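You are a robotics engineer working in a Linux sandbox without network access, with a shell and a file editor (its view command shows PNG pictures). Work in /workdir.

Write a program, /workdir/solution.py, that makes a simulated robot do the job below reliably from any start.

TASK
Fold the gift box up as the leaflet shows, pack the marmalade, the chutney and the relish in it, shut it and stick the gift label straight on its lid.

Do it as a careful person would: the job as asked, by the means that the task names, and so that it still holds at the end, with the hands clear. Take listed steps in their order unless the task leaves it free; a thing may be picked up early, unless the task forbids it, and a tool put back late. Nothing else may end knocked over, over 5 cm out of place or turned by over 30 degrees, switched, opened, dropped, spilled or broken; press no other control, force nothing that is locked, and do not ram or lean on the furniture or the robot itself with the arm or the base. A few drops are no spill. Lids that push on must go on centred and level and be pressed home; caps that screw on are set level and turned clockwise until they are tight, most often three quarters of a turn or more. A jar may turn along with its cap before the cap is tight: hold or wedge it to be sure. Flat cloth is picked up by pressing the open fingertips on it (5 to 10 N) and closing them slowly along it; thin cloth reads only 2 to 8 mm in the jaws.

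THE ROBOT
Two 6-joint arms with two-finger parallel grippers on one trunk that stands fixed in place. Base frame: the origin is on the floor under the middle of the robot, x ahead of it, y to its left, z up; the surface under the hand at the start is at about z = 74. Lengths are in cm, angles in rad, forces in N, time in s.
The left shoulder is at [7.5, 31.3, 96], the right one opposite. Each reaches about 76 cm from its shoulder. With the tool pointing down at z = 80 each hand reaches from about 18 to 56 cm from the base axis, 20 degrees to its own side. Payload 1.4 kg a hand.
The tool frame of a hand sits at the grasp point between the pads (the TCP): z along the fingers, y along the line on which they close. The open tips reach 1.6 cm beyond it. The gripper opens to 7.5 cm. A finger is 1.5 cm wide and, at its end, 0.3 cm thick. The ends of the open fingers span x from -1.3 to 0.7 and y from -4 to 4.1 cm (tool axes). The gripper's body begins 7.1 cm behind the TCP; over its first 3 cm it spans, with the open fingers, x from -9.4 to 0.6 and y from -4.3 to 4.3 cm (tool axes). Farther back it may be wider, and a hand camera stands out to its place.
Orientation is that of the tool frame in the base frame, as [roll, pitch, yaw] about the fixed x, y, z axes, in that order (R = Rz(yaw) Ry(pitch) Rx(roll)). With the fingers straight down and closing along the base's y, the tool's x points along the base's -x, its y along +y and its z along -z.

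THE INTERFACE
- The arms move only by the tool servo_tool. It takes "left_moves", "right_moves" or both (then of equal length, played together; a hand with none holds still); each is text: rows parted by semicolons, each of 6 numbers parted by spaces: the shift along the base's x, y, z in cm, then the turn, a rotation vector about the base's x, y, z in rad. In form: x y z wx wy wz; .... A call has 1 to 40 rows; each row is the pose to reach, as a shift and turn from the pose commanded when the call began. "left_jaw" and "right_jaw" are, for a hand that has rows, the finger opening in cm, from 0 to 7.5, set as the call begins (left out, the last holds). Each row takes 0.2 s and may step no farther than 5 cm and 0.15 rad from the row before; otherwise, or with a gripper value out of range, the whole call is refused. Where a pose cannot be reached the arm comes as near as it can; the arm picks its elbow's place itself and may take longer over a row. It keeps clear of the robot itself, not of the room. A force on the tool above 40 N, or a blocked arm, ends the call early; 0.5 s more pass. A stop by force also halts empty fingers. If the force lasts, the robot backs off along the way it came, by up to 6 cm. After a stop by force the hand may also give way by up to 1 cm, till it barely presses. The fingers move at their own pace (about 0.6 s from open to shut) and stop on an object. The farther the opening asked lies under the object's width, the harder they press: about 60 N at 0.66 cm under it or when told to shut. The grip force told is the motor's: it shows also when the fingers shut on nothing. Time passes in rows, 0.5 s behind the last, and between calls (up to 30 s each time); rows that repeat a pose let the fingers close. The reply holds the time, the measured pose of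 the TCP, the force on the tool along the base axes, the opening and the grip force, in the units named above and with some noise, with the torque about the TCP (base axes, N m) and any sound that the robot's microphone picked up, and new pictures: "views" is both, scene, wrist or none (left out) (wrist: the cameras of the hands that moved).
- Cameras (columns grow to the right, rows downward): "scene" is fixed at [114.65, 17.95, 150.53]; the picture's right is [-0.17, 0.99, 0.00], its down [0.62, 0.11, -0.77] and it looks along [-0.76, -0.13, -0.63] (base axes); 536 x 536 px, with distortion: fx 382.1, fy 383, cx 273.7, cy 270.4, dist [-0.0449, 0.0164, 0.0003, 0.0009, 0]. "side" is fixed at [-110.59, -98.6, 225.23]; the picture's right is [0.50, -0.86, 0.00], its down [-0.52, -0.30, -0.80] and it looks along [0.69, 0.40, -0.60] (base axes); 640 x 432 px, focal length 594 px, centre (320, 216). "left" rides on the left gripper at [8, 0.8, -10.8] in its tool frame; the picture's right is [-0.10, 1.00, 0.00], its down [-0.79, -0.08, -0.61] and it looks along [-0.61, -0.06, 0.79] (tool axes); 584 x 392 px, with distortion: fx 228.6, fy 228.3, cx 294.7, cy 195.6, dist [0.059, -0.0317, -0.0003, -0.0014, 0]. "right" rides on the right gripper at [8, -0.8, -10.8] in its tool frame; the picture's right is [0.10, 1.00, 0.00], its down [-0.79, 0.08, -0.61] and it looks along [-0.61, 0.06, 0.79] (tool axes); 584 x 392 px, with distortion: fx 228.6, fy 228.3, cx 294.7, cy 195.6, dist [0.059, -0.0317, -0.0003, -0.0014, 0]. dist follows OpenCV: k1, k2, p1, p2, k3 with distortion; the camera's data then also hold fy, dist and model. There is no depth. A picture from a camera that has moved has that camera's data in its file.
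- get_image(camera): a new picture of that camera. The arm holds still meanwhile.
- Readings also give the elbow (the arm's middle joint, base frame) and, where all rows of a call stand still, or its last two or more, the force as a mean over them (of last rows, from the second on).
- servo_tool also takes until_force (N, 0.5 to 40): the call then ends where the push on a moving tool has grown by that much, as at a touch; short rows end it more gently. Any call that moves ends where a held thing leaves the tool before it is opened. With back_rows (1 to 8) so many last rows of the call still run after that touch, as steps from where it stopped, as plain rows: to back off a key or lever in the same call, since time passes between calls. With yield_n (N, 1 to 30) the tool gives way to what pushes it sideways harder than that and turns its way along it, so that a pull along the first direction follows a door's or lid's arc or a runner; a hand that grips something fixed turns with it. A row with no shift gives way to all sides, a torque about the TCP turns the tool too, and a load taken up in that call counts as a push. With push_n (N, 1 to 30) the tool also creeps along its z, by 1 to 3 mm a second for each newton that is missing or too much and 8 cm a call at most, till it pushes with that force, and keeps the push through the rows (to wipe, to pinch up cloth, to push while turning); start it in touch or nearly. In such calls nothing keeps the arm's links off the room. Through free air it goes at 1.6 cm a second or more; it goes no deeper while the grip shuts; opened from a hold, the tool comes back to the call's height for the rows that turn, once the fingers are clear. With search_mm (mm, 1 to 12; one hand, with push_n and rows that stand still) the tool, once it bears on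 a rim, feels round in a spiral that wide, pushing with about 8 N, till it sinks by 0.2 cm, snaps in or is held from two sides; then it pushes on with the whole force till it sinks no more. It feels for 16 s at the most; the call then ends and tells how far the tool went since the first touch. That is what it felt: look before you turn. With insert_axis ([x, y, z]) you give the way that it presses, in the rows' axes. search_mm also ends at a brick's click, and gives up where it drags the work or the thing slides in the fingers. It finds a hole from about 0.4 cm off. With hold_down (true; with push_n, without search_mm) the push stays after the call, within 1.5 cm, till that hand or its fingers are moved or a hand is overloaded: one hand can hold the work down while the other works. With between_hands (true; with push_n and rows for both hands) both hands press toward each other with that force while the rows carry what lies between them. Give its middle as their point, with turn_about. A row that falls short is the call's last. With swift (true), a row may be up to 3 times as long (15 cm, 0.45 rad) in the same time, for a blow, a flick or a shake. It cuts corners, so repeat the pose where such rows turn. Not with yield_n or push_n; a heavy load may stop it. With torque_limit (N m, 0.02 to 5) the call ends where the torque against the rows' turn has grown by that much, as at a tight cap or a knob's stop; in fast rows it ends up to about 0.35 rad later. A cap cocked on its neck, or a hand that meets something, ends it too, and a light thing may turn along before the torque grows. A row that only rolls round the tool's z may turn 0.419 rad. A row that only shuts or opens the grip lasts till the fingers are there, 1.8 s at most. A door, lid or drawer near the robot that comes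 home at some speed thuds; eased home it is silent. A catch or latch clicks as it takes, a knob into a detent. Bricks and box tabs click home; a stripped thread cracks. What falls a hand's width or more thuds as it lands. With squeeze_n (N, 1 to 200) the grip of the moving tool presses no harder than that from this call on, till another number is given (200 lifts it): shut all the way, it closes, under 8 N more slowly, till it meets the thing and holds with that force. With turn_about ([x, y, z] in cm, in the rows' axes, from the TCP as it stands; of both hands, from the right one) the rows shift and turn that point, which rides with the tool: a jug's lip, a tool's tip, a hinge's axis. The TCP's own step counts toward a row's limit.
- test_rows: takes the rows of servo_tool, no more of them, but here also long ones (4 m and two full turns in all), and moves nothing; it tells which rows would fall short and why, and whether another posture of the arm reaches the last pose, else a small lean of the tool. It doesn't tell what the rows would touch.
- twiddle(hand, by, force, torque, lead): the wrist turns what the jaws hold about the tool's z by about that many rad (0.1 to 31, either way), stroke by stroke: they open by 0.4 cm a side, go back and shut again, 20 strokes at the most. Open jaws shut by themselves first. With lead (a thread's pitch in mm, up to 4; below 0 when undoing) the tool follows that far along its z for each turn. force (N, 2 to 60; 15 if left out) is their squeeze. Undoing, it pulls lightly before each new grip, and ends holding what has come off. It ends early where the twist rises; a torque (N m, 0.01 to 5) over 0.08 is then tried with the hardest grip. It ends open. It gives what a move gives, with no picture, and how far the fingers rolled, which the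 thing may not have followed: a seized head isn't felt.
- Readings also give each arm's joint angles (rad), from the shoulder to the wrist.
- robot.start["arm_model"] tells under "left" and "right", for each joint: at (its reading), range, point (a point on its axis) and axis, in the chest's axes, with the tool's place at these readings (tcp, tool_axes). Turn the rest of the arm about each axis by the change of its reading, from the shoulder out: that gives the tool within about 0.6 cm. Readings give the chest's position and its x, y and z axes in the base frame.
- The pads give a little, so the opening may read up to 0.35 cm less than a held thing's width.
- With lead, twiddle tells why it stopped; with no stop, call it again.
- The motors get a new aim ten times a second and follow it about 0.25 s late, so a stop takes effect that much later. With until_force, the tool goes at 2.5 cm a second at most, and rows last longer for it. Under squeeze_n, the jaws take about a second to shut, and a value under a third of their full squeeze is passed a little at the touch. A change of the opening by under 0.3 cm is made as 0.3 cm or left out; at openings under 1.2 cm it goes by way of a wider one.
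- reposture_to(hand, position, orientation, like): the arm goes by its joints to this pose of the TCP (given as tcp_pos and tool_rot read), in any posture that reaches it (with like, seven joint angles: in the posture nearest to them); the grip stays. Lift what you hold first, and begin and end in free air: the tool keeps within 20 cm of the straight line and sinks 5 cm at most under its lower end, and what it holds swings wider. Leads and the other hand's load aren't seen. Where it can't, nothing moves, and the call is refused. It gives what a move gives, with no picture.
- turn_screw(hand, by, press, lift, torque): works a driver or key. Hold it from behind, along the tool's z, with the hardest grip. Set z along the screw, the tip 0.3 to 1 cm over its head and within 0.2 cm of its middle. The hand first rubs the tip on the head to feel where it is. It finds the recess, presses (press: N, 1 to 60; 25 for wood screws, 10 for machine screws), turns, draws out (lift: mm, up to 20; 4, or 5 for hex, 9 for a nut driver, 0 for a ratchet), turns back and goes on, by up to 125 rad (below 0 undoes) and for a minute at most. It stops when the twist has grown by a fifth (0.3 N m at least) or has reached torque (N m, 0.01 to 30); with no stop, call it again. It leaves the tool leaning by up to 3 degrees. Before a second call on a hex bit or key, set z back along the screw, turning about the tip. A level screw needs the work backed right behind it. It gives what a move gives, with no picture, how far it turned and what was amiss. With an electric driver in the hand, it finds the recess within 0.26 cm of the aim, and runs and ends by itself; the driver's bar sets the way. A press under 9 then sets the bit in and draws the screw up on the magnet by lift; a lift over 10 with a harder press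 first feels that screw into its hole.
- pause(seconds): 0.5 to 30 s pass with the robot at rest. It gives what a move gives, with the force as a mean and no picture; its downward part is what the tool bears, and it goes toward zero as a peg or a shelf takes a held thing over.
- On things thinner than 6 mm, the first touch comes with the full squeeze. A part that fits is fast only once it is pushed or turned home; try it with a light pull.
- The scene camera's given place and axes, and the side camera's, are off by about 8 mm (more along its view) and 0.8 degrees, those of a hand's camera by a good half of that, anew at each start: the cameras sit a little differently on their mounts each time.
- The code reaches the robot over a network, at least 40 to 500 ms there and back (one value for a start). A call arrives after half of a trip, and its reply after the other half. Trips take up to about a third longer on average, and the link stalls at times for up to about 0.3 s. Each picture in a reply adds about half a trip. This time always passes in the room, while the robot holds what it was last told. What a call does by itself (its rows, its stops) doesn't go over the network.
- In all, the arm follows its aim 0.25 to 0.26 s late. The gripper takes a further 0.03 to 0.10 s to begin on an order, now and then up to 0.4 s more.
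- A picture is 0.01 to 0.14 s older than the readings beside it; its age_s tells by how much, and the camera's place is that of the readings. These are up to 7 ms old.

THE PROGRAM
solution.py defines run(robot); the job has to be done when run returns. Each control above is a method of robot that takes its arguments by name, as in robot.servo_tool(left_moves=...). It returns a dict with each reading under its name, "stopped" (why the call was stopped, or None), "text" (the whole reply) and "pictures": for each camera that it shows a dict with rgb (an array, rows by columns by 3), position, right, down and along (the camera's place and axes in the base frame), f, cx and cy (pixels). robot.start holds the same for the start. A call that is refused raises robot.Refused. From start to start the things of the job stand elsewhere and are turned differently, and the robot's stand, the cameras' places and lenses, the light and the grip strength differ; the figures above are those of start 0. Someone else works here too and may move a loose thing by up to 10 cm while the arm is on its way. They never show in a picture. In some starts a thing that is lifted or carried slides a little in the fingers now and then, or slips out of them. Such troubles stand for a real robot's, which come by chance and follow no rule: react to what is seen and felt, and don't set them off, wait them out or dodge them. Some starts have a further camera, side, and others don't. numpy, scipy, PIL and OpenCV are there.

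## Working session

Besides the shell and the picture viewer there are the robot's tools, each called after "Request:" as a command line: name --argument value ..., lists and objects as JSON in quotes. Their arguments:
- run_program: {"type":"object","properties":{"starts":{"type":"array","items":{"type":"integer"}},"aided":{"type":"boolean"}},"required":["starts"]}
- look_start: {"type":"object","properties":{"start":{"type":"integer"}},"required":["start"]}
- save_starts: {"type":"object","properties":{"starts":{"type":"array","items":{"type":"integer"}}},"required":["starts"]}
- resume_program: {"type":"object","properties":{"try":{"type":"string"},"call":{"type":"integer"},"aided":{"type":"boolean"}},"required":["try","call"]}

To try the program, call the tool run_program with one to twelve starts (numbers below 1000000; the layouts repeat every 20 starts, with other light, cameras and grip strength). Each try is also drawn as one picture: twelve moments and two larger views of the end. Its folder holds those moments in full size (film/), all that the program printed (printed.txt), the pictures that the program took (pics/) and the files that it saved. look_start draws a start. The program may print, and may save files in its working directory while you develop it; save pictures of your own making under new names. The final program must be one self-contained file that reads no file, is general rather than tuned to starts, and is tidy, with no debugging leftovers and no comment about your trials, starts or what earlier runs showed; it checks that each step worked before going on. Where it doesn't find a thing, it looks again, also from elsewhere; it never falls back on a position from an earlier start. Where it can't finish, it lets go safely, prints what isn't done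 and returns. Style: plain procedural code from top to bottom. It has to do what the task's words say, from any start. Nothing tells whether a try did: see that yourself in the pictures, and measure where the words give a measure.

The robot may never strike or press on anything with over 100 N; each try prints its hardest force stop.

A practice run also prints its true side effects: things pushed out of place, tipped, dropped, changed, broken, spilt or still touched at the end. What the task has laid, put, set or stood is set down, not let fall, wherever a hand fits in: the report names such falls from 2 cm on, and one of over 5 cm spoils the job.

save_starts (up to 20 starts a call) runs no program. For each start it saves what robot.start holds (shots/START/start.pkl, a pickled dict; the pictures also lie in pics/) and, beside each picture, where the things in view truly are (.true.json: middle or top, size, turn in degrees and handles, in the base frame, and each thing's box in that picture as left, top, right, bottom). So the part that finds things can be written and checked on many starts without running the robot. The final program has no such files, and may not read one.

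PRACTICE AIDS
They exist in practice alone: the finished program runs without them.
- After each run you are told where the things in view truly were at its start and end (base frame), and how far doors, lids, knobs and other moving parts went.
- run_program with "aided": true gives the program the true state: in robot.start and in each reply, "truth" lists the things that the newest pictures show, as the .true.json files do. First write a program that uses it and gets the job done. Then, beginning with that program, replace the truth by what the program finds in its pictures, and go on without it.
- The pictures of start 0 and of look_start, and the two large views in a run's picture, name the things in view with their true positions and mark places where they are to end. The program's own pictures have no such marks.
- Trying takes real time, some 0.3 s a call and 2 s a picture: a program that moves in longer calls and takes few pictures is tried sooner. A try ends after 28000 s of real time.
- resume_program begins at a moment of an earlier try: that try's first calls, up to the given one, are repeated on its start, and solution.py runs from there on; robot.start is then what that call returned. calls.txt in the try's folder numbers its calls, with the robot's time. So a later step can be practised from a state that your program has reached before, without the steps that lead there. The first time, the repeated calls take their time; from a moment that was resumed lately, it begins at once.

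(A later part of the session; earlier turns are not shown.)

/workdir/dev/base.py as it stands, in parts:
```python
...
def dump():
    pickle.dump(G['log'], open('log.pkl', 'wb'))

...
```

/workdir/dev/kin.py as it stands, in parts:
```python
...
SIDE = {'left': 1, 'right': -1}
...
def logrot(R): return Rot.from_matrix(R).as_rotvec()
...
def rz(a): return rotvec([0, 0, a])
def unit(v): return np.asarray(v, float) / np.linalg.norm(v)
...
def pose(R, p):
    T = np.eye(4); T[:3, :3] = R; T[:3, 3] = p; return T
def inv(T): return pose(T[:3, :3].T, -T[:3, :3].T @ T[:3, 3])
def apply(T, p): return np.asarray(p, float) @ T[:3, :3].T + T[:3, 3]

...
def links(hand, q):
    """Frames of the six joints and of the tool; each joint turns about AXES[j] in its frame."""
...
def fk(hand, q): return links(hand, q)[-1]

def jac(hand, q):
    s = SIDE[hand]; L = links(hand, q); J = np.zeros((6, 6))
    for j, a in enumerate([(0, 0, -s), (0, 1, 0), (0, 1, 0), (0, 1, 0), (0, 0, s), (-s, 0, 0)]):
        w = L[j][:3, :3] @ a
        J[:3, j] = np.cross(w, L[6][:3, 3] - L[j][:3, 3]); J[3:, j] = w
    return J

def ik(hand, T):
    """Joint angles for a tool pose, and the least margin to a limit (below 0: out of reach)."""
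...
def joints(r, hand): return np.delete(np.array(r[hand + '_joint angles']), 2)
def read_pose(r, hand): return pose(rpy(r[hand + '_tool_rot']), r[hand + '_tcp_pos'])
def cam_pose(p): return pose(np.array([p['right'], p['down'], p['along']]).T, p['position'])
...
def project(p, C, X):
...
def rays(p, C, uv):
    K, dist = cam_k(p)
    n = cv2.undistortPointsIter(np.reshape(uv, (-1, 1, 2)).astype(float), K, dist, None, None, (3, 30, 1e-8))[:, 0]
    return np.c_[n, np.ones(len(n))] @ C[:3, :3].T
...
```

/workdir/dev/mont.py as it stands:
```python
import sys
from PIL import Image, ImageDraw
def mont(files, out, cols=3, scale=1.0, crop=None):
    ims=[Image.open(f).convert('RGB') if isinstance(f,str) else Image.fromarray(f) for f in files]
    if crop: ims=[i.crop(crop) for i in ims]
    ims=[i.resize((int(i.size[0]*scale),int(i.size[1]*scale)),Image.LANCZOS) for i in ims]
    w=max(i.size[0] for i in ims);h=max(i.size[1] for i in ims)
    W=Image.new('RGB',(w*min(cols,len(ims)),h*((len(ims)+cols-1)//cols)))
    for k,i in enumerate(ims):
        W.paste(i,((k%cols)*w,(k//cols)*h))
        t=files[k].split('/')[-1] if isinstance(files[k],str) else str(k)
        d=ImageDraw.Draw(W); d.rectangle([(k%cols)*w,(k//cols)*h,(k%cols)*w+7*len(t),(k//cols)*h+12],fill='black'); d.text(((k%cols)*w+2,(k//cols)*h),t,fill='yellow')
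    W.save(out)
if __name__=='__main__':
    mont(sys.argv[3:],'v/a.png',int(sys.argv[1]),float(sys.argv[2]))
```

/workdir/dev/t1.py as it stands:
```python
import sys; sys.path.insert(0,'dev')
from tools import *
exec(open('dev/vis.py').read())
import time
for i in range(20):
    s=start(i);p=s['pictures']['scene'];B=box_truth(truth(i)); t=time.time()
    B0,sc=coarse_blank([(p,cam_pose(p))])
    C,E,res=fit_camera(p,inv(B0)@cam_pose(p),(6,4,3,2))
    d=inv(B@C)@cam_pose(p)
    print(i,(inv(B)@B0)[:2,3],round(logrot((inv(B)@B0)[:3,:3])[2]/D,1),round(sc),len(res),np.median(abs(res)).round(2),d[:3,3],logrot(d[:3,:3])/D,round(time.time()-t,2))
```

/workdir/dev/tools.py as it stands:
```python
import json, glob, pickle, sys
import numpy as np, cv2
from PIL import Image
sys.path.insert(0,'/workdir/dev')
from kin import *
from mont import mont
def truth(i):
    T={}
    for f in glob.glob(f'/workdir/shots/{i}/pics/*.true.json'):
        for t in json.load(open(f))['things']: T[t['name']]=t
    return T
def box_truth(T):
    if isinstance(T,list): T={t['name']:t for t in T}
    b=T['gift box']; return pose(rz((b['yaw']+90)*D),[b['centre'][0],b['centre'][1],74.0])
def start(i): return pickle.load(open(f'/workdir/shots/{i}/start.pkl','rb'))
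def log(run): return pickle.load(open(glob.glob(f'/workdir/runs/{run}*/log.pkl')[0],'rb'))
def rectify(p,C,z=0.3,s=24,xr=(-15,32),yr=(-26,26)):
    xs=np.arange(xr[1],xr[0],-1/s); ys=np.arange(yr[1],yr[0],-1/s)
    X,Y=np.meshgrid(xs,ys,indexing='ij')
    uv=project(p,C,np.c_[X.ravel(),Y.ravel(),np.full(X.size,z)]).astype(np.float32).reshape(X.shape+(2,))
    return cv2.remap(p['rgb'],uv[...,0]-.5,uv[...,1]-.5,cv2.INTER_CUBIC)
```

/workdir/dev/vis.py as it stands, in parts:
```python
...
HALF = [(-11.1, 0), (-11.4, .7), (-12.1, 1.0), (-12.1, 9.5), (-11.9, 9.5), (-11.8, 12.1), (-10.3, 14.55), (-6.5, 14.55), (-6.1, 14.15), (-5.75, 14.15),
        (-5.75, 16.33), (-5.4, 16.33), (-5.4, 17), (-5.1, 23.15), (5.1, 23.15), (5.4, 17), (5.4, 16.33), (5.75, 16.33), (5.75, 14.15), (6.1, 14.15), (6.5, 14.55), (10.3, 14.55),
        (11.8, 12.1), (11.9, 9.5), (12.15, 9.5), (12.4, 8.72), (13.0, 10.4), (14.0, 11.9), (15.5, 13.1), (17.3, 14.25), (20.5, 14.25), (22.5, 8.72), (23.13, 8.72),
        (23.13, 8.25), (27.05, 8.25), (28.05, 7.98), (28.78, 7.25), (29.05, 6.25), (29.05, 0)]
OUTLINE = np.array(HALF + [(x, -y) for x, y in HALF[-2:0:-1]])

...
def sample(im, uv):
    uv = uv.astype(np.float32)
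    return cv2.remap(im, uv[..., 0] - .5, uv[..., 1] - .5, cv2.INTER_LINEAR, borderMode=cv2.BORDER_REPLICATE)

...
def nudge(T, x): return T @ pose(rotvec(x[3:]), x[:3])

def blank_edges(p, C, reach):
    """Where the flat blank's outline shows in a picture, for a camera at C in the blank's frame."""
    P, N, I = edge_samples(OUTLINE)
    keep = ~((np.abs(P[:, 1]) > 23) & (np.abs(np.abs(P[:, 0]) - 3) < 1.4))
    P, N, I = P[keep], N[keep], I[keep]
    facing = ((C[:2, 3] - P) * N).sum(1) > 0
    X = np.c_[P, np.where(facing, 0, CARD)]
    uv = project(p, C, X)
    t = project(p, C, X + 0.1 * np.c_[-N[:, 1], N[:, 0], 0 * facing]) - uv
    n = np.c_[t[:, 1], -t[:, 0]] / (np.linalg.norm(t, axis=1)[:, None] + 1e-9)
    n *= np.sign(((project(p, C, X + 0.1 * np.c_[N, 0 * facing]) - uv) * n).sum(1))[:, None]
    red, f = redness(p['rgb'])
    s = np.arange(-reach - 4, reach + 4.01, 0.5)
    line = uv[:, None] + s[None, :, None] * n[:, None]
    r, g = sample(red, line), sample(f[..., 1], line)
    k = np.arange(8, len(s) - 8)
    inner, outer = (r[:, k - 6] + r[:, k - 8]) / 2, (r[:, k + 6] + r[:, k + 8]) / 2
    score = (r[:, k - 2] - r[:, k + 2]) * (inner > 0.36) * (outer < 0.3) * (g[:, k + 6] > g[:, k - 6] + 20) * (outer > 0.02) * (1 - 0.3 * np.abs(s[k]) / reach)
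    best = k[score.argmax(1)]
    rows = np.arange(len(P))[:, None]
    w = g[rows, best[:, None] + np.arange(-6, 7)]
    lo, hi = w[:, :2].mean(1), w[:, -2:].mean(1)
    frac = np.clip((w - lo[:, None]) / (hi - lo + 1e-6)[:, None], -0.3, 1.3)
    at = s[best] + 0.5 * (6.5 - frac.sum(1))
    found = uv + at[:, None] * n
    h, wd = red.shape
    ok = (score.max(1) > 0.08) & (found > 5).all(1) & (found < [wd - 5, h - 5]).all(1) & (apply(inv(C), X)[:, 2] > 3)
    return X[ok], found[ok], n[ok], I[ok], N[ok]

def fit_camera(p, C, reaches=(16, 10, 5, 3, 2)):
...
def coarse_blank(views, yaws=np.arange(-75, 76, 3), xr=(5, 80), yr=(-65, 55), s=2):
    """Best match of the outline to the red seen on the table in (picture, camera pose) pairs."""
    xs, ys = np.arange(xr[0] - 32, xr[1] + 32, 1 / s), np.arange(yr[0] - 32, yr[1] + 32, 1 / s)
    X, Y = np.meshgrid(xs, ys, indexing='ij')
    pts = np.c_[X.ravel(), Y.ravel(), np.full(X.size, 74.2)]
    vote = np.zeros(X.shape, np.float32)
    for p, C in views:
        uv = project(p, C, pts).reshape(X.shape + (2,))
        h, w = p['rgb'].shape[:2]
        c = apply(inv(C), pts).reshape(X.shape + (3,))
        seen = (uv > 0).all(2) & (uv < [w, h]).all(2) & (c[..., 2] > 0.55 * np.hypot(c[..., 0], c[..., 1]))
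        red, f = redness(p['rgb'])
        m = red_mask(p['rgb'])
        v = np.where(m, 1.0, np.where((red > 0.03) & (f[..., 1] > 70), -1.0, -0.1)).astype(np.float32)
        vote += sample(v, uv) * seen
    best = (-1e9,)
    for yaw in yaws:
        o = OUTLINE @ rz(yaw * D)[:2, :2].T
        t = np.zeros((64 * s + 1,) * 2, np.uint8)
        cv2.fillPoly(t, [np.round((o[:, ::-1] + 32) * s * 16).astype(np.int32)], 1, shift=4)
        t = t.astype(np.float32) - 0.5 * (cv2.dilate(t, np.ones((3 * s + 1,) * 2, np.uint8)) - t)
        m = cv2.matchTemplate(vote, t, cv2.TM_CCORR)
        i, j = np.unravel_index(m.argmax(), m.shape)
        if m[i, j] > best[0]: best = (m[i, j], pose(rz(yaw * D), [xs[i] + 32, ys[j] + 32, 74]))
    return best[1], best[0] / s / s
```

```bash
cd /workdir; sed -i 's/t = t.astype(np.float32) - 0.5 \* (cv2.dilate(t, np.ones((3 \* s + 1,) \* 2, np.uint8)) - t)/t = (t - 0.5 * (cv2.dilate(t, np.ones((3 * s + 1,) * 2, np.uint8)) - t)).astype(np.float32)/' dev/vis.py; python3 dev/t1.py; python3 - <<'E'
import sys; sys.path.insert(0,'dev')
from tools import *
L=log('003_start0')
std=set(L[0])
for i,e in enumerate(L):
    ex=[l for l in e['text'].split('\n') if not any(l.startswith(k) for k in ['left_','right_','time_s','chest','left joints','right joints'])]
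    if ex: print(i,ex, set(e)-std, e['stopped'], apply(read_pose(e,'left'),[8,.8,-10.8]), joints(e,'left'))
    if i>31: break
E
```

```text
0 [ 0.5  -0.52] 0.0 1248 201 0.18 [ 1.01 -0.16 -0.3 ] [-0.22 -0.67 -0.54] 0.15
1 [-1.89 -1.25] 0.0 1261 228 0.19 [ 0.27  0.77 -0.28] [-0.45 -0.67 -0.03] 0.13
2 [1.19 2.43] 0.0 1158 186 0.2 [-0.28 -0.94 -0.02] [-0.82  1.03 -0.9 ] 0.12
3 [ 0.28 -0.57] 2.0 1187 197 0.19 [0.64 1.05 1.39] [ 0.38 -0.38 -0.88] 0.12
4 [ 3.35 -1.21] -1.0 1180 207 0.14 [-0.05 -1.01 -0.02] [-1.7  -1.23  0.44] 0.12
5 [-0.73 -4.6 ] 0.0 1162 209 0.17 [ 1.43  1.12 -0.53] [-0.69  0.5  -0.22] 0.12
6 [0.75 2.59] -1.0 1066 183 0.14 [1.39 1.06 1.31] [ 1.29 -0.26  0.47] 0.12
7 [0.16 1.06] 1.0 1256 209 0.18 [-0.78  1.22 -0.91] [ 0.88  0.15 -0.94] 0.13
8 [1.16 0.53] 1.0 1134 205 0.17 [-0.35 -0.02 -0.34] [-0.05  0.95 -0.16] 0.12
9 [ 0.59 -3.27] 1.0 1272 228 0.18 [-1.75  0.06 -1.02] [-0.85 -0.42  0.05] 0.12
10 [ 0.6  -0.09] 0.0 1226 203 0.17 [0.52 0.42 0.78] [ 0.28 -0.15 -0.03] 0.12
11 [2.4  1.28] -1.0 1288 228 0.17 [-1.52  0.92  0.54] [ 0.52 -0.46  0.11] 0.13
12 [ 1.61 -2.08] 2.0 930 133 0.11 [ 0.12  1.57 -0.2 ] [-0.05  0.38  0.06] 0.12
13 [-1.84  1.25] -1.0 1238 228 0.15 [-1.58  0.07  0.34] [-0.71  0.99  0.14] 0.12
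14 [-1.19 -1.74] 0.0 1339 213 0.17 [-0.01 -0.95 -0.9 ] [-0.06 -0.96  0.4 ] 0.11
15 [1.92 0.1 ] 0.0 1232 184 0.16 [-0.01  2.72  0.45] [ 1.43 -0.92 -0.17] 0.13
16 [-1.11  0.13] 0.0 1335 200 0.17 [-1.1  -0.63 -0.64] [0.03 0.39 0.28] 0.12
17 [ 0.38 -1.18] -2.0 1252 214 0.16 [-0.06  0.52  0.16] [-0.03  0.49  0.74] 0.12
18 [0.83 1.27] -1.0 1349 219 0.16 [ 0.35 -0.81 -0.91] [-0.05 -0.34  0.96] 0.12
19 [0.5  0.06] -1.0 1344 203 0.18 [ 1.07 -0.45 -2.54] [-0.15 -0.49  0.7 ] 0.12
28 ["left hand out of reach, approached as far as the arm can: row 25 (row 25: the arm would meet the robot's body; short by 0.3 cm and 0.105 rad)"] {'left hand out of reach, approached as far as the arm can'} None [22.42 12.82 94.16] [ 1.32  0.07  2.52 -0.15  2.11 -0.87]
29 ["left hand out of reach, approached as far as the arm can: row 11 (row 11: the arm would meet the robot's body; short by 0.3 cm and 0.157 rad)"] {'left hand out of reach, approached as far as the arm can'} None [17.64 12.78 86.89] [ 1.1   0.08  2.51 -0.14  1.89  0.01]
30 ["left hand out of reach, approached as far as the arm can: row 1 (row 1: the arm would meet the robot's body; short by 0.5 cm and 0.087 rad)"] {'left hand out of reach, approached as far as the arm can'} None [17.6  12.77 86.86] [ 1.1   0.08  2.51 -0.14  1.89  0.01]
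```

```bash
cd /workdir; cat > dev/t2.py <<'E'
import sys; sys.path.insert(0,'dev')
from tools import *
exec(open('dev/vis.py').read())
out={}
for run,st in (('003_start0',0),('003_start11',11)):
    B=box_truth(truth(st)); L=log(run)
    for e in L:
        for h,p in e['pictures'].items():
            C0=cam_pose(p)
            B0,sc=coarse_blank([(p,C0)],yaws=logrot(B[:3,:3])[2]/D+np.arange(-12,13,2),xr=(B[0,3]-8,B[0,3]+8),yr=(B[1,3]-8,B[1,3]+8))
            f=fit_camera(p,inv(B0)@C0)
            if f is None: print('none'); continue
            C,E,res=f
            if len(res)>70 and np.percentile(abs(res),80)<0.7:
                out.setdefault((st,h),[]).append((joints(e,h),B@C,p,E,read_pose(e,h),np.array(e[h+'_wrist_force']),C))
            M=inv(read_pose(e,h))@C0
            T=B@C@inv(M); d=T[:3,3]-read_pose(e,h)[:3,3]
            if st==0 and h=='right': print(h,len(res),np.percentile(abs(res),[50,80]).round(2),'q',joints(e,h),'dp',d,'dq',(ik(h,T)[0]-joints(e,h))/D)
pickle.dump(out,open('dev/cal1.pkl','wb')); print({k:len(v) for k,v in out.items()})
E
python3 dev/t2.py
```

```text
right 141 [0.14 0.3 ] q [-0.17  0.61  1.58  1.18  0.8  -0.28] dp [-0.35  0.39 -0.14] dq [ 0.47 -3.11  4.44 -4.84  0.5   3.83]
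right 162 [0.24 0.45] q [ 0.34  0.17  1.91  0.89  1.31 -0.3 ] dp [-0.43  0.62  0.09] dq [ 1.18 -2.84  3.08 -3.34  0.83  4.66]
right 159 [0.23 0.42] q [0.67 0.17 1.72 1.18 1.6  1.53] dp [ 0.2   0.58 -0.06] dq [ 0.96 -2.46  3.33 -4.08  0.79  4.5 ]
right 116 [0.22 0.42] q [-0.15  0.49  1.71  1.25  1.01  1.58] dp [ 0.07 -0.39 -0.66] dq [-0.5  -2.37  4.06 -5.09  0.44  2.96]
right 161 [0.25 0.46] q [0.69 0.55 1.2  1.4  1.65 1.73] dp [ 0.29  0.44 -0.07] dq [ 0.47 -2.98  4.94 -5.23  0.54  4.01]
right 149 [0.19 0.38] q [ 0.3  -0.22  2.42  0.63  1.22  1.19] dp [0.16 0.39 0.23] dq [ 1.09 -3.15  2.63 -3.29  1.21  4.64]
right 149 [0.26 0.38] q [0.49 0.36 1.44 1.32 1.45 1.71] dp [ 0.44  0.06 -0.06] dq [-0.01 -2.88  4.12 -4.72  0.37  3.59]
right 152 [0.15 0.33] q [-0.53 -0.21  2.53  0.82  0.71  1.05] dp [-0.19 -0.43  0.01] dq [-1.77 -1.96  1.42 -0.54 -0.08  0.83]
right 162 [0.18 0.42] q [ 0.66  0.13  1.62  1.19  1.7  -0.05] dp [-0.59  0.79 -0.14] dq [ 1.52 -2.68  3.34 -3.44  0.73  5.11]
right 119 [0.18 0.37] q [0.22 0.6  1.43 1.42 1.15 1.6 ] dp [ 0.2   0.02 -0.74] dq [ 0.22 -2.88  5.08 -6.04  0.52  3.79]
right 148 [0.15 0.28] q [ 0.28  0.2   1.56  1.38  1.18 -1.63] dp [-0.69 -0.24  0.04] dq [ 0.51 -3.67  4.21 -3.44  0.99  4.03]
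right 154 [0.19 0.46] q [ 0.9  -0.01  2.05  0.77  1.78 -0.25] dp [-0.78  0.85  0.02] dq [ 2.12 -1.51  1.8  -2.3   1.3   5.26]
right 139 [0.23 0.45] q [ 0.66  0.38  1.35  1.42  1.52 -1.42] dp [-1.34  0.38 -0.13] dq [ 2.51 -4.33  6.4  -5.17  1.65  6.16]
right 168 [0.23 0.46] q [ 0.36  0.33  1.43  1.4   1.31 -0.86] dp [-0.83  0.6  -0.08] dq [ 1.7  -3.45  4.6  -4.02  1.1   4.87]
right 156 [0.22 0.44] q [0.88 0.55 1.39 1.37 1.89 1.21] dp [-0.03  0.96 -0.56] dq [ 1.07 -1.88  3.49 -4.39  0.5   4.81]
right 183 [0.26 0.56] q [-0.18  0.56  1.52  1.36  0.84  1.31] dp [-0.07 -0.22 -0.56] dq [-0.24 -2.62  4.26 -5.01  0.6   2.99]
right 99 [0.28 0.56] q [ 0.89  0.59  1.7   0.92  1.8  -1.16] dp [-1.08  0.15 -0.31] dq [ 1.66 -2.12  4.26 -4.44  0.96  5.55]
right 126 [0.16 0.3 ] q [ 0.63 -0.13  2.25  0.59  1.5  -1.16] dp [-0.84  0.38  0.27] dq [ 2.24 -2.63  2.36 -2.1   1.92  5.05]
right 110 [0.23 0.39] q [0.25 0.81 1.18 1.36 1.39 1.45] dp [ 0.4   0.14 -0.57] dq [ 0.18 -3.    5.64 -6.25  0.45  3.74]
right 126 [0.17 0.35] q [ 0.5  -0.14  2.46  0.33  1.57  1.54] dp [0.23 0.37 0.76] dq [ 1.27 -2.54  1.85 -2.39  1.57  4.51]
right 128 [0.2  0.41] q [-0.13  0.26  2.15  0.85  0.92  1.42] dp [ 0.18 -0.24 -0.29] dq [-0.4  -1.85  2.77 -3.92  0.25  3.16]
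right 104 [0.19 0.35] q [ 1.02  0.32  2.05  0.48  1.77 -0.75] dp [-0.91  0.32  0.  ] dq [ 1.58 -1.64  2.46 -2.78  0.98  4.77]
{(0, 'right'): 22, (0, 'left'): 22, (11, 'right'): 21, (11, 'left'): 20}
```

```bash
cd /workdir; cat > dev/t3.py <<'E'
import sys; sys.path.insert(0,'dev')
from tools import *
exec(open('dev/vis.py').read())
out=pickle.load(open('dev/cal1.pkl','rb'))
V=[(v[2],v[6]) for k in out for v in out[k]]
# joint solve of per-edge offsets (two per edge, mirrored) and the cameras, linearised
nE=len(HALF)-1
rows=[];rhs=[];info=[]
for p,C in V:
    X,uv,n,I,N=blank_edges(p,C,2)
    f=lambda C,X:((project(p,C,X)-uv)*n).sum(1)
    r=f(C,X); J=np.array([(f(nudge(C,np.eye(6)[k]*1e-4),X)-r)/1e-4 for k in range(6)]).T
    g=(f(C,X+1e-3*np.c_[N,0*I])-r)/1e-3
    A=np.zeros((len(r),2*nE+3))
    for k,i in enumerate(I):
        j=i if i<nE else 2*nE-1-i
        a,b=np.array(HALF[j]),np.array(HALF[j+1]); P=np.array([X[k,0],abs(X[k,1])]); t=(P-a)@(b-a)/((b-a)@(b-a))
        A[k,2*j]=g[k]*(1-t);A[k,2*j+1]=g[k]*t
    A[:,-1]=X[:,2]==0; A[:,-2]=X[:,2]>0; A[:,-3]=(X[:,2]==0)*(f(C,X+[0,0,1e-3])-r)/1e-3
    w=1/np.sqrt(1+(r/0.4)**2); J*=w[:,None];A*=w[:,None];r=r*w
    Pj=np.eye(len(r))-J@np.linalg.pinv(J)
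    rows.append(Pj@A);rhs.append(-Pj@r)
A=np.vstack(rows);b=np.concatenate(rhs)
lam=np.r_[np.full(2*nE,3.),0.01,0.01,0.01]
x=np.linalg.lstsq(np.vstack([A,np.diag(lam)]),np.r_[b,0*lam],rcond=None)[0]
print(np.std(b),np.std(b-A@x),x[-3:])
for j in range(nE):
    if abs(A[:,2*j]).sum()>0: print(HALF[j],HALF[j+1],x[2*j:2*j+2])
E
python3 dev/t3.py
```

```text
0.2062775011890936 0.1404581515429071 [-0.04 -0.34 -0.31]
(-12.1, 1.0) (-12.1, 9.5) [-0.03 -0.04]
(-11.9, 9.5) (-11.8, 12.1) [-0.04 -0.09]
(-11.8, 12.1) (-10.3, 14.55) [-0.05  0.03]
(-10.3, 14.55) (-6.5, 14.55) [0.12 0.13]
(-5.75, 14.15) (-5.75, 16.33) [-0.03 -0.02]
(-5.4, 17) (-5.1, 23.15) [-0.06 -0.05]
(-5.1, 23.15) (5.1, 23.15) [0.05 0.05]
(5.1, 23.15) (5.4, 17) [0.04 0.03]
(5.75, 16.33) (5.75, 14.15) [0.09 0.06]
(6.5, 14.55) (10.3, 14.55) [0.12 0.11]
(10.3, 14.55) (11.8, 12.1) [0.11 0.04]
(11.8, 12.1) (11.9, 9.5) [0.01 0.03]
(12.4, 8.72) (13.0, 10.4) [-0.03  0.12]
(13.0, 10.4) (14.0, 11.9) [0.12 0.07]
(14.0, 11.9) (15.5, 13.1) [0.06 0.08]
(15.5, 13.1) (17.3, 14.25) [0.1  0.11]
(17.3, 14.25) (20.5, 14.25) [ 0.01 -0.01]
(20.5, 14.25) (22.5, 8.72) [-0.04 -0.06]
(23.13, 8.25) (27.05, 8.25) [-0.01 -0.01]
(29.05, 6.25) (29.05, 0) [-0.12 -0.09]
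```

```bash
cd /workdir; python3 - <<'E'
import re
s=open('dev/vis.py').read()
a=s.index('HALF = ');b=s.index('OUTLINE = ')
s=s[:a]+'''HALF = [(-11.1, 0), (-11.4, .7), (-12.1, 1.0), (-12.1, 9.5), (-11.9, 9.5), (-11.78, 12.1), (-10.27, 14.67), (-6.5, 14.67), (-6.1, 14.25), (-5.77, 14.25),
        (-5.77, 16.33), (-5.39, 16.33), (-5.39, 17), (-5.09, 23.2), (5.09, 23.2), (5.39, 17), (5.39, 16.33), (5.77, 16.33), (5.77, 14.25), (6.1, 14.25), (6.5, 14.67), (10.27, 14.67),
        (11.78, 12.1), (11.9, 9.5), (12.13, 9.5), (12.4, 8.72), (12.85, 10.45), (13.9, 11.93), (15.4, 13.15), (17.1, 14.25), (20.42, 14.25), (22.4, 8.72), (23.13, 8.72),
        (23.13, 8.25), (26.9, 8.25), (27.9, 7.98), (28.63, 7.25), (28.9, 6.25), (28.9, 0)]
'''+s[b:]
s=s.replace("    w = g[rows, best[:, None] + np.arange(-6, 7)]\n","    w = sample((p['rgb'][..., 1].astype(np.float32) / 255) ** 2.2, line)[rows, best[:, None] + np.arange(-6, 7)]\n")
open('dev/vis.py','w').write(s)
E
python3 dev/t2.py | tail -1; python3 dev/t3.py
```

```text
{(0, 'right'): 22, (0, 'left'): 21, (11, 'right'): 22, (11, 'left'): 20}
0.1733199255637473 0.15410587362086167 [-0.02 -0.18 -0.14]
(-12.1, 1.0) (-12.1, 9.5) [ 0.   -0.01]
(-11.9, 9.5) (-11.78, 12.1) [-0.01 -0.04]
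(-11.78, 12.1) (-10.27, 14.67) [-0.02  0.02]
(-10.27, 14.67) (-6.5, 14.67) [0.02 0.03]
(-5.77, 14.25) (-5.77, 16.33) [-0.01  0.01]
(-5.39, 17) (-5.09, 23.2) [-0.02 -0.01]
(-5.09, 23.2) (5.09, 23.2) [0.01 0.01]
(5.09, 23.2) (5.39, 17) [0.02 0.02]
(5.77, 16.33) (5.77, 14.25) [0.05 0.04]
(6.5, 14.67) (10.27, 14.67) [0.02 0.02]
(10.27, 14.67) (11.78, 12.1) [0.06 0.02]
(11.78, 12.1) (11.9, 9.5) [-0.01  0.  ]
(12.4, 8.72) (12.85, 10.45) [0.   0.05]
(12.85, 10.45) (13.9, 11.93) [0.04 0.02]
(13.9, 11.93) (15.4, 13.15) [0.02 0.03]
(15.4, 13.15) (17.1, 14.25) [0.04 0.06]
(17.1, 14.25) (20.42, 14.25) [ 0.   -0.01]
(20.42, 14.25) (22.4, 8.72) [-0.02 -0.02]
(23.13, 8.25) (26.9, 8.25) [-0.01  0.  ]
(28.9, 6.25) (28.9, 0) [-0.03 -0.01]
```

```bash
cd /workdir; sed -i 's/at = s\[best\] + 0.5 \* (6.5 - frac.sum(1))/at = s[best] + 0.5 * (6.8 - frac.sum(1))/' dev/vis.py; python3 dev/t2.py | tail -1; cat > dev/t4.py <<'E'
import sys; sys.path.insert(0,'dev')
from tools import *
exec(open('dev/vis.py').read())
out=pickle.load(open('dev/cal1.pkl','rb'))
MASS=[(1,1.24,[0,0,13.2]),(2,0.85,[12.2,0,5.4]),(3,0.46,[5.8,0,3]),(4,0.35,[3.5,0,0]),(5,0.75,[9,0,0])]
def gravity(h,q):
    L=links(h,q); s=SIDE[h]; t=np.zeros(6)
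    ax=[(0,0,-s),(0,1,0),(0,1,0),(0,1,0),(0,0,s),(-s,0,0)]
    for k,m,c in MASS:
        P=apply(L[k],c)
        for j in range(k+1): t[j]+=np.cross(P-L[j][:3,3],[0,0,-0.0981*m])@(L[j][:3,:3]@ax[j])
    return t
def fit(key,feats,verbose=False):
    st,h=key; V=out[key]; B=box_truth(truth(st))
    M=inv(V[0][4])@cam_pose(V[0][2])
    F=[np.array([f(h,v) for f in feats]) for v in V]
    W=[]
    for v in V:
        X,uv,n,I,N=v[3];C=v[6];p=v[2]
        f=lambda C:((project(p,C,X)-uv)*n).sum(1)
        J=np.array([(f(nudge(C,np.eye(6)[k]*1e-4))-f(C))/1e-4 for k in range(6)]).T
        cov=np.linalg.inv(J.T@J)*0.6**2+np.diag([.03**2]*3+[.0007**2]*3)
        W.append(np.linalg.cholesky(np.linalg.inv(cov)).T)
    def errs(x):
        Bx=B@pose(rz(x[2]),[x[0],x[1],0]); Mx=nudge(M,x[3:9]); K=x[9:].reshape(-1,6); E=[];P=[]
        for v,f in zip(V,F):
            C=inv(Bx)@fk(h,v[0]+(K*f).sum(0))@Mx; d=inv(v[6])@C
            E.append(np.r_[d[:3,3],logrot(d[:3,:3])]); P.append(apply(C@inv(M),[0,0,1.6])-apply(v[6]@inv(M),[0,0,1.6]))
        return np.array(E),np.array(P)
    def res(x):
        E,_=errs(x); return np.r_[np.concatenate([w@e for w,e in zip(W,E)]),x[:2]/.05,x[2]/.005,x[3:6]/.4,x[6:9]/.008,x[9:]/.1]
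    s=least_squares(res,np.zeros(9+6*len(feats)),loss='soft_l1'); E,P=errs(s.x)
    print(key,[f.__name__ for f in feats],'cost %.0f'%s.cost,'tip rms',np.sqrt((P**2).mean(0)),'rot',np.sqrt((E[:,3:]**2).mean(0))/D)
    if verbose: print(s.x[:2],s.x[2]/D,'mount',s.x[3:6],s.x[6:9]/D);print(s.x[9:].reshape(-1,6)/D)
def one(h,v): return np.ones(6)
def grav(h,v): return gravity(h,v[0])
def sgn(h,v): return np.tanh(gravity(h,v[0])/0.05)
def lin(h,v): return v[0]-[0,0,1.57,0,1.57,0]
def sin(h,v): return np.sin(v[0])
def cos(h,v): return np.cos(v[0])
def fric(h,v):
    J=jac(h,v[0]); return np.sign(J[:3].T@v[5])
if __name__=='__main__':
  for key in out:
    fit(key,[one]);fit(key,[one,grav],1);fit(key,[one,lin],1);fit(key,[one,grav,lin],1);fit(key,[one,grav,sin,cos]);fit(key,[one,grav,sgn])
E
python3 dev/t4.py
```

```text
{(0, 'right'): 22, (0, 'left'): 21, (11, 'right'): 22, (11, 'left'): 20}
(0, 'right') ['one'] cost 204 tip rms [0.07 0.1  0.14] rot [0.22 0.3  0.15]
(0, 'right') ['one', 'grav'] cost 165 tip rms [0.08 0.09 0.1 ] rot [0.21 0.28 0.15]
[0.97 0.02] 0.21396366942218337 mount [0.3  0.04 0.48] [0.23 0.21 0.09]
[[ 0.32 -1.77  1.12 -3.17  0.68  3.55]
 [-0.    0.1   0.    0.49  0.06  0.  ]]
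(0, 'right') ['one', 'lin'] cost 158 tip rms [0.06 0.08 0.07] rot [0.19 0.25 0.15]
[1.23 0.01] 0.3890062641803741 mount [0.3  0.09 0.33] [0.13 0.28 0.12]
[[ 0.43 -0.17  0.61 -2.42  0.65  3.23]
 [-0.45 -0.38 -0.59 -0.67  0.1   0.04]]
(0, 'right') ['one', 'grav', 'lin'] cost 139 tip rms [0.07 0.08 0.08] rot [0.19 0.26 0.16]
[1.11 0.02] 0.26499115693925895 mount [0.28 0.12 0.32] [0.12 0.23 0.1 ]
[[ 0.47 -2.06  2.26 -3.59  0.65  3.42]
 [ 0.    0.29 -0.26  0.75  3.29 -0.  ]
 [-0.39 -1.85 -0.28  0.1   2.42  0.03]]
(0, 'right') ['one', 'grav', 'sin', 'cos'] cost 135 tip rms [0.06 0.09 0.07] rot [0.17 0.23 0.16]
(0, 'right') ['one', 'grav', 'sgn'] cost 158 tip rms [0.09 0.09 0.1 ] rot [0.2  0.27 0.15]
(0, 'left') ['one'] cost 206 tip rms [0.07 0.12 0.12] rot [0.13 0.25 0.23]
(0, 'left') ['one', 'grav'] cost 149 tip rms [0.08 0.08 0.07] rot [0.15 0.24 0.22]
[-0.    0.05] -1.3502724284600478 mount [ 0.3   0.14 -0.78] [-0.32  0.38  0.16]
[[ 1.91 -1.14 -0.16 -2.51  2.03 -2.05]
 [-0.    0.1   0.07  0.26  0.4   0.  ]]
(0, 'left') ['one', 'lin'] cost 147 tip rms [0.08 0.08 0.05] rot [0.13 0.21 0.19]
[-0.    0.08] -1.287715027406114 mount [ 0.31  0.18 -0.89] [-0.4   0.35  0.15]
[[ 1.99 -0.26  0.93 -2.42  2.13 -1.96]
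 [-0.08 -0.42 -0.89 -0.68 -0.22 -0.07]]
(0, 'left') ['one', 'grav', 'lin'] cost 137 tip rms [0.07 0.07 0.06] rot [0.13 0.23 0.18]
[0.   0.03] -1.3179528387477164 mount [ 0.29  0.14 -0.82] [-0.38  0.36  0.16]
[[ 2.03 -1.19  0.78 -2.62  2.1  -1.96]
 [-0.    0.15 -0.07  0.39  0.05  0.  ]
 [-0.11 -0.85 -0.44 -0.2  -0.26 -0.03]]
(0, 'left') ['one', 'grav', 'sin', 'cos'] cost 116 tip rms [0.07 0.05 0.06] rot [0.12 0.23 0.15]
(0, 'left') ['one', 'grav', 'sgn'] cost 135 tip rms [0.07 0.08 0.07] rot [0.15 0.24 0.19]
(11, 'right') ['one'] cost 307 tip rms [0.13 0.17 0.19] rot [0.33 0.26 0.23]
(11, 'right') ['one', 'grav'] cost 280 tip rms [0.12 0.15 0.17] rot [0.34 0.26 0.24]
[-0.84 -0.14] -0.47385988692536013 mount [-0.11 -0.22  0.83] [-0.08 -0.27 -0.13]
[[-0.32 -0.67  0.73  1.82  0.26  2.07]
 [ 0.    0.05 -0.02  0.62  0.33  0.  ]]
(11, 'right') ['one', 'lin'] cost 277 tip rms [0.16 0.16 0.18] rot [0.33 0.29 0.23]
[-0.55 -0.12] -0.5357220485585411 mount [-0.1  -0.28  0.86] [-0.09 -0.2  -0.09]
[[-0.45  0.27 -0.04  3.17  0.3   1.96]
 [-0.21 -0.26 -0.37 -0.88 -0.23 -0.04]]
(11, 'right') ['one', 'grav', 'lin'] cost 267 tip rms [0.15 0.14 0.17] rot [0.35 0.27 0.24]
[-0.72 -0.13] -0.4679930720625653 mount [-0.11 -0.25  0.88] [-0.13 -0.24 -0.11]
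[[-0.32 -2.01  0.34  2.72  0.24  2.01]
 [-0.    0.34 -0.03  0.29  2.14  0.  ]
 [-0.2  -2.06 -0.07 -0.5   1.15  0.01]]
(11, 'right') ['one', 'grav', 'sin', 'cos'] cost 247 tip rms [0.14 0.15 0.16] rot [0.36 0.35 0.19]
(11, 'right') ['one', 'grav', 'sgn'] cost 270 tip rms [0.12 0.15 0.18] rot [0.3  0.24 0.24]
(11, 'left') ['one'] cost 232 tip rms [0.1  0.13 0.14] rot [0.35 0.31 0.24]
(11, 'left') ['one', 'grav'] cost 210 tip rms [0.11 0.1  0.14] rot [0.33 0.26 0.2 ]
[ 0.61 -0.02] -1.4787093151542823 mount [-0.05 -0.11 -0.66] [-0.05  0.13  0.14]
[[ 0.67 -0.9   0.35 -2.84  0.15 -2.66]
 [ 0.    0.08 -0.01  0.54  0.13  0.  ]]
(11, 'left') ['one', 'lin'] cost 186 tip rms [0.12 0.15 0.13] rot [0.32 0.27 0.19]
[ 0.4  -0.02] -1.5726576054743078 mount [ 0.    0.01 -0.67] [0.05 0.11 0.1 ]
[[ 0.71 -0.96  1.8  -2.26  0.18 -2.65]
 [ 0.16 -0.35 -1.03 -1.12 -0.06  0.  ]]
(11, 'left') ['one', 'grav', 'lin'] cost 179 tip rms [0.11 0.14 0.12] rot [0.3  0.26 0.19]
[ 0.47 -0.02] -1.5662058115170991 mount [-0.    0.05 -0.74] [0.05 0.11 0.11]
[[ 0.71  0.78  0.43 -2.53  0.16 -2.71]
 [ 0.   -0.27  0.21  0.09 -1.31 -0.  ]
 [ 0.05  1.75 -0.93 -0.92 -0.8   0.02]]
(11, 'left') ['one', 'grav', 'sin', 'cos'] cost 161 tip rms [0.09 0.13 0.12] rot [0.27 0.26 0.19]
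(11, 'left') ['one', 'grav', 'sgn'] cost 198 tip rms [0.12 0.11 0.16] rot [0.25 0.28 0.2 ]
```

```bash
cd /workdir; cat > dev/t5.py <<'E'
import sys; sys.path.insert(0,'dev')
from tools import *
from t4 import gravity
for run in ('003_start0','003_start11'):
    L=log(run)
    for h in ('right','left'):
        rows=[]
        for a,e in zip(L,L[1:]):
            if h+'_moves' not in e['args']: continue
            if any('out of reach' in k for k in e): break
            q=joints(e,h); qc=ik(h,e['cmd'][h])[0]; dq=qc-ik(h,a['cmd'][h])[0]
            if e['args'].get('views')!='wrist': continue
            J=jac(h,q); tau=J[:3].T@e[h+'_wrist_force']/100+J[3:].T@e[h+'_ft_torque']
            rows.append(np.r_[(qc-q)/D,dq/D,tau,gravity(h,q)])
        R=np.array(rows); print(run,h,len(R))
        if len(R)<8: continue
        for j in range(6):
            m=np.abs(R[:,6+j])>4; lag=R[m,j]; s=np.sign(R[m,6+j]); g=R[m,18+j]
            A=np.c_[s,s*0+1,g,s*abs(g)] if j in(1,2,3) else np.c_[s,s*0+1]
            x=np.linalg.lstsq(A,lag,rcond=None)[0]
            A2=np.c_[R[:,j]*D,R[:,j]*0+1,R[:,18+j]] if j in (1,2,3) else np.c_[R[:,j]*D,R[:,j]*0+1]; k=np.linalg.lstsq(A2,R[:,12+j],rcond=None)[0]
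            print('  j',j,'fit',x,'res',np.std(lag-A@x).round(2),'g',g.mean().round(1),g.std().round(1),'| kp',k,np.std(R[:,12+j]-A2@k).round(3))
E
python3 dev/t5.py
```

```text
003_start0 right 22
  j 0 fit [ 0.33 -0.  ] res 0.14 g 0.0 0.0 | kp [-39.42   0.04] 0.433
  j 1 fit [ 0.42  0.56 -0.09  0.1 ] res 0.19 g 6.9 2.0 | kp [14.75 -0.07  0.01] 0.508
  j 2 fit [-0.73  0.11 -0.07  0.36] res 0.21 g 5.0 0.4 | kp [-74.09   2.71  -0.54] 0.4
  j 3 fit [0.81 0.03 0.16 0.4 ] res 0.16 g 0.3 0.4 | kp [35.29  0.3  -0.23] 0.732
  j 4 fit [ 0.92 -0.11] res 0.32 g 0.1 0.2 | kp [4.04 0.05] 0.174
  j 5 fit [ 0.85 -0.02] res 0.22 g -0.0 0.0 | kp [-9.34 -0.05] 0.14
003_start0 left 4
003_start11 right 22
  j 0 fit [0.26 0.07] res 0.17 g 0.0 0.0 | kp [-15.83   0.18] 0.594
  j 1 fit [ 0.26  0.41 -0.07  0.14] res 0.09 g 7.8 2.1 | kp [ 8.73 -0.49  0.08] 0.518
  j 2 fit [ 1.05 -0.74  0.12 -0.03] res 0.14 g 5.1 0.4 | kp [-91.6    0.41  -0.07] 0.521
  j 3 fit [ 0.69  0.05 -0.07  0.14] res 0.14 g 0.5 0.4 | kp [35.29  0.32 -0.39] 0.93
  j 4 fit [ 0.92 -0.04] res 0.31 g 0.1 0.3 | kp [ 0.13 -0.03] 0.17
  j 5 fit [0.89 0.  ] res 0.21 g 0.0 0.0 | kp [-5.49 -0.08] 0.189
003_start11 left 5
```

```bash
cd /workdir; cat >> dev/tools.py <<'E'
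exec(open('/workdir/dev/vis.py').read())
def scene_cam(i):
    s=start(i);p=s['pictures']['scene'];B=box_truth(truth(i))
    B0,sc=coarse_blank([(p,cam_pose(p))])
    C,E,res=fit_camera(p,inv(B0)@cam_pose(p),(6,4,3,2))
    return s,p,B@C
def wire(im,p,C,pts,k=1,col=(0,255,0),closed=True):
    pts=np.array(pts,float)
    if closed: pts=np.r_[pts,pts[:1]]
    P=np.concatenate([np.linspace(a,b,8) for a,b in zip(pts,pts[1:])])
    uv=project(p,C,P)*k-.5
    cv2.polylines(im,[np.round(uv*16).astype(np.int32)],False,col,1,cv2.LINE_AA,4)
def cuboid(im,p,C,lo,hi,T=np.eye(4),k=1,col=(0,255,0)):
    for z in (lo[2],hi[2]): wire(im,p,C,apply(T,[[lo[0],lo[1],z],[hi[0],lo[1],z],[hi[0],hi[1],z],[lo[0],hi[1],z]]),k,col)
    for x in (lo[0],hi[0]):
        for y in (lo[1],hi[1]): wire(im,p,C,apply(T,[[x,y,lo[2]],[x,y,hi[2]]]),k,col,False)
def big(p,k): return cv2.resize(p['rgb'],None,fx=k,fy=k,interpolation=cv2.INTER_CUBIC)
E
python3 - <<'E'
import sys; sys.path.insert(0,'dev')
from tools import *
ims=[]
for i in (7,8,14):
    s,p,C=scene_cam(i); im=big(p,1.2)
    cuboid(im,p,C,(-8,-38,81.5),(14,38,87.5),k=1.2); ims.append(im)
mont(ims,'v/a.png',3,1)
E
```

```text
(no output)
```

View /workdir/v/a.png

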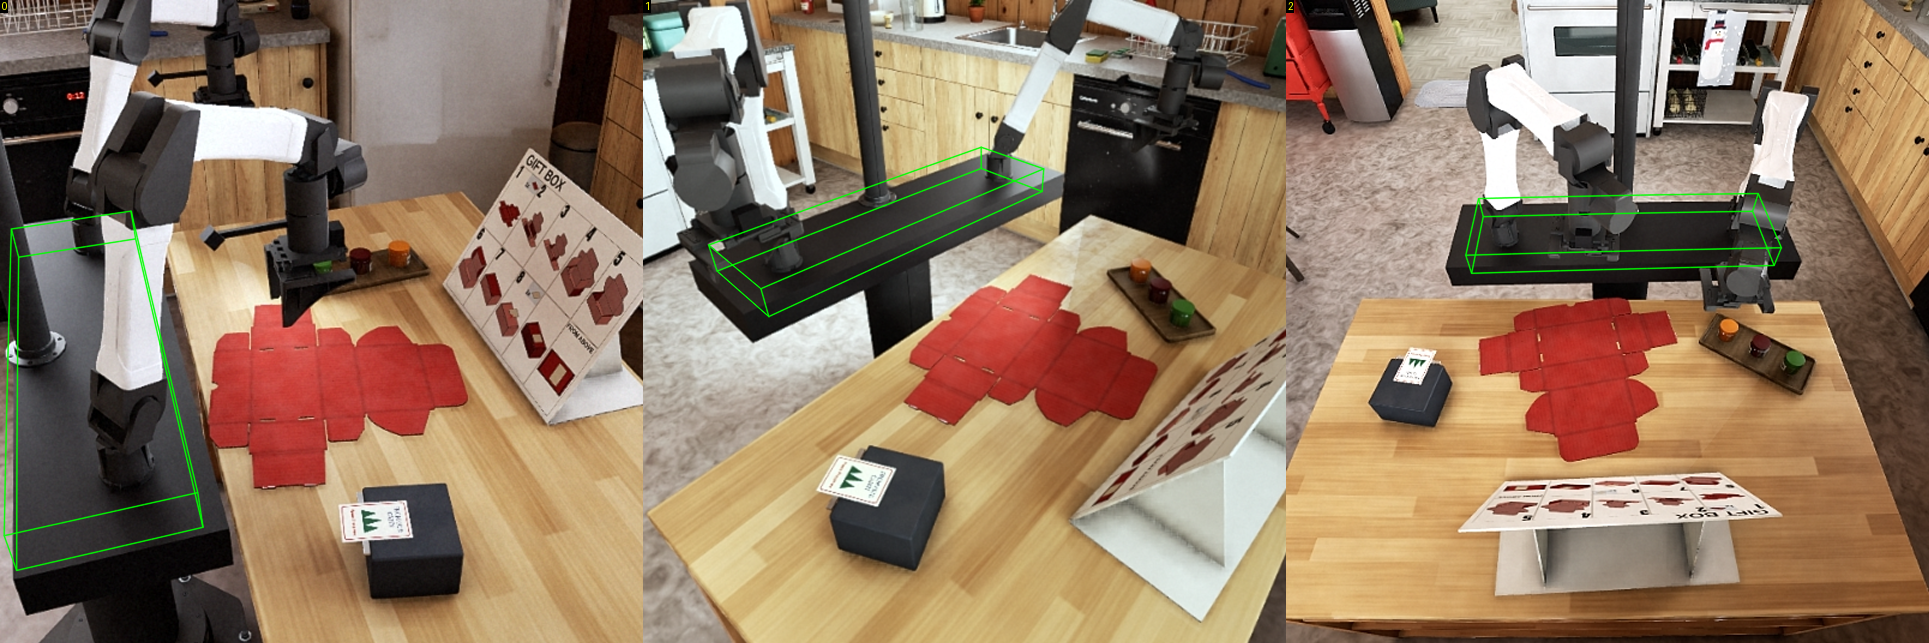

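```bash
cd /workdir; cat >> dev/tools.py <<'E'
def tri(obs):
    A=np.zeros((3,3));b=np.zeros(3)
    for p,C,uv in obs:
        d=unit(rays(p,C,np.array(uv,float))[0]);P=np.eye(3)-np.outer(d,d);A+=P;b+=P@C[:3,3]
    return np.linalg.solve(A,b)
E
python3 - <<'E'
import sys; sys.path.insert(0,'dev')
from tools import *
c={i:scene_cam(i)[1:] for i in (7,8,14)}
k=1.2
print(tri([(*c[7],np.array((233,537))/k),(*c[8],np.array((105,325))/k),(*c[14],np.array((161,267))/k)]))
print(tri([(*c[7],np.array((234,570))/k),(*c[8],np.array((110,343))/k),(*c[14],np.array((164,286))/k)]))
print(tri([(*c[8],np.array((422,171))/k),(*c[14],np.array((514,260))/k)]))
print(tri([(*c[7],np.array((16,578))/k),(*c[14],np.array((175,205))/k)]))
# gripper profile on its middle plane
L=log('002_start0')
ims=[]
from t4 import gravity
def tq(h,q,off,k): return q+(np.array(off)+np.array(k)*gravity(h,q))*D
for e in (L[4],L[6]):
    p=e['pictures']['left']
    Tl=fk('left',tq('left',joints(e,'left'),[1.91,-1.14,-.16,-2.51,2.03,-2.05],[0,.1,.07,.26,.4,0])); Tr=fk('right',tq('right',joints(e,'right'),[.32,-1.77,1.12,-3.17,.68,3.55],[0,.1,0,.49,.06,0]))
    C=Tl@nudge(inv(read_pose(e,'left'))@cam_pose(p),np.r_[.3,.14,-.78,np.array([-.32,.38,.16])*D])
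    s=28;a=np.arange(-13,13,1/s);z=np.arange(-24,4,1/s);A,Z=np.meshgrid(a,z)
    P=np.c_[A.ravel(),0*A.ravel(),Z.ravel()] if not ims else np.c_[0*A.ravel(),A.ravel(),Z.ravel()]
    im=cv2.remap(p['rgb'],*(project(p,C,apply(Tr,P)).astype(np.float32)-.5).reshape(A.shape+(2,)).transpose(2,0,1),cv2.INTER_CUBIC)
    im=(255*(im/255.)**.6).astype(np.uint8)
    for v in range(-12,13,2): cv2.line(im,((v+13)*s,0),((v+13)*s,2000),(0,255,255) if v==0 else (0,120,0)); cv2.putText(im,str(v),((v+13)*s,12),0,.5,(0,0,255),2)
    for v in range(-22,4,2): cv2.line(im,(0,(v+24)*s),(2000,(v+24)*s),(0,255,255) if v==0 else (0,120,0)); cv2.putText(im,str(v),(0,(v+24)*s),0,.5,(0,0,255),2)
    ims.append(im); print((inv(Tr)@C)[:3,3])
mont(ims,'v/a.png',2,1)
E
```

```text
[ 16.5  -42.9   84.54]
[ 16.44 -43.28  79.5 ]
[17.88 41.63 87.  ]
[ -7.16 -42.98  86.03]
[-2.3  29.51 -7.74]Traceback (most recent call last):
  File "<stdin>", line 16, in <module>
  File "/workdir/dev/kin.py", line 67, in joints
    def joints(r, hand): return np.delete(np.array(r[hand + '_joint angles']), 2)
                                                   ~^^^^^^^^^^^^^^^^^^^^^^^^
KeyError: 'left_joint angles'
```

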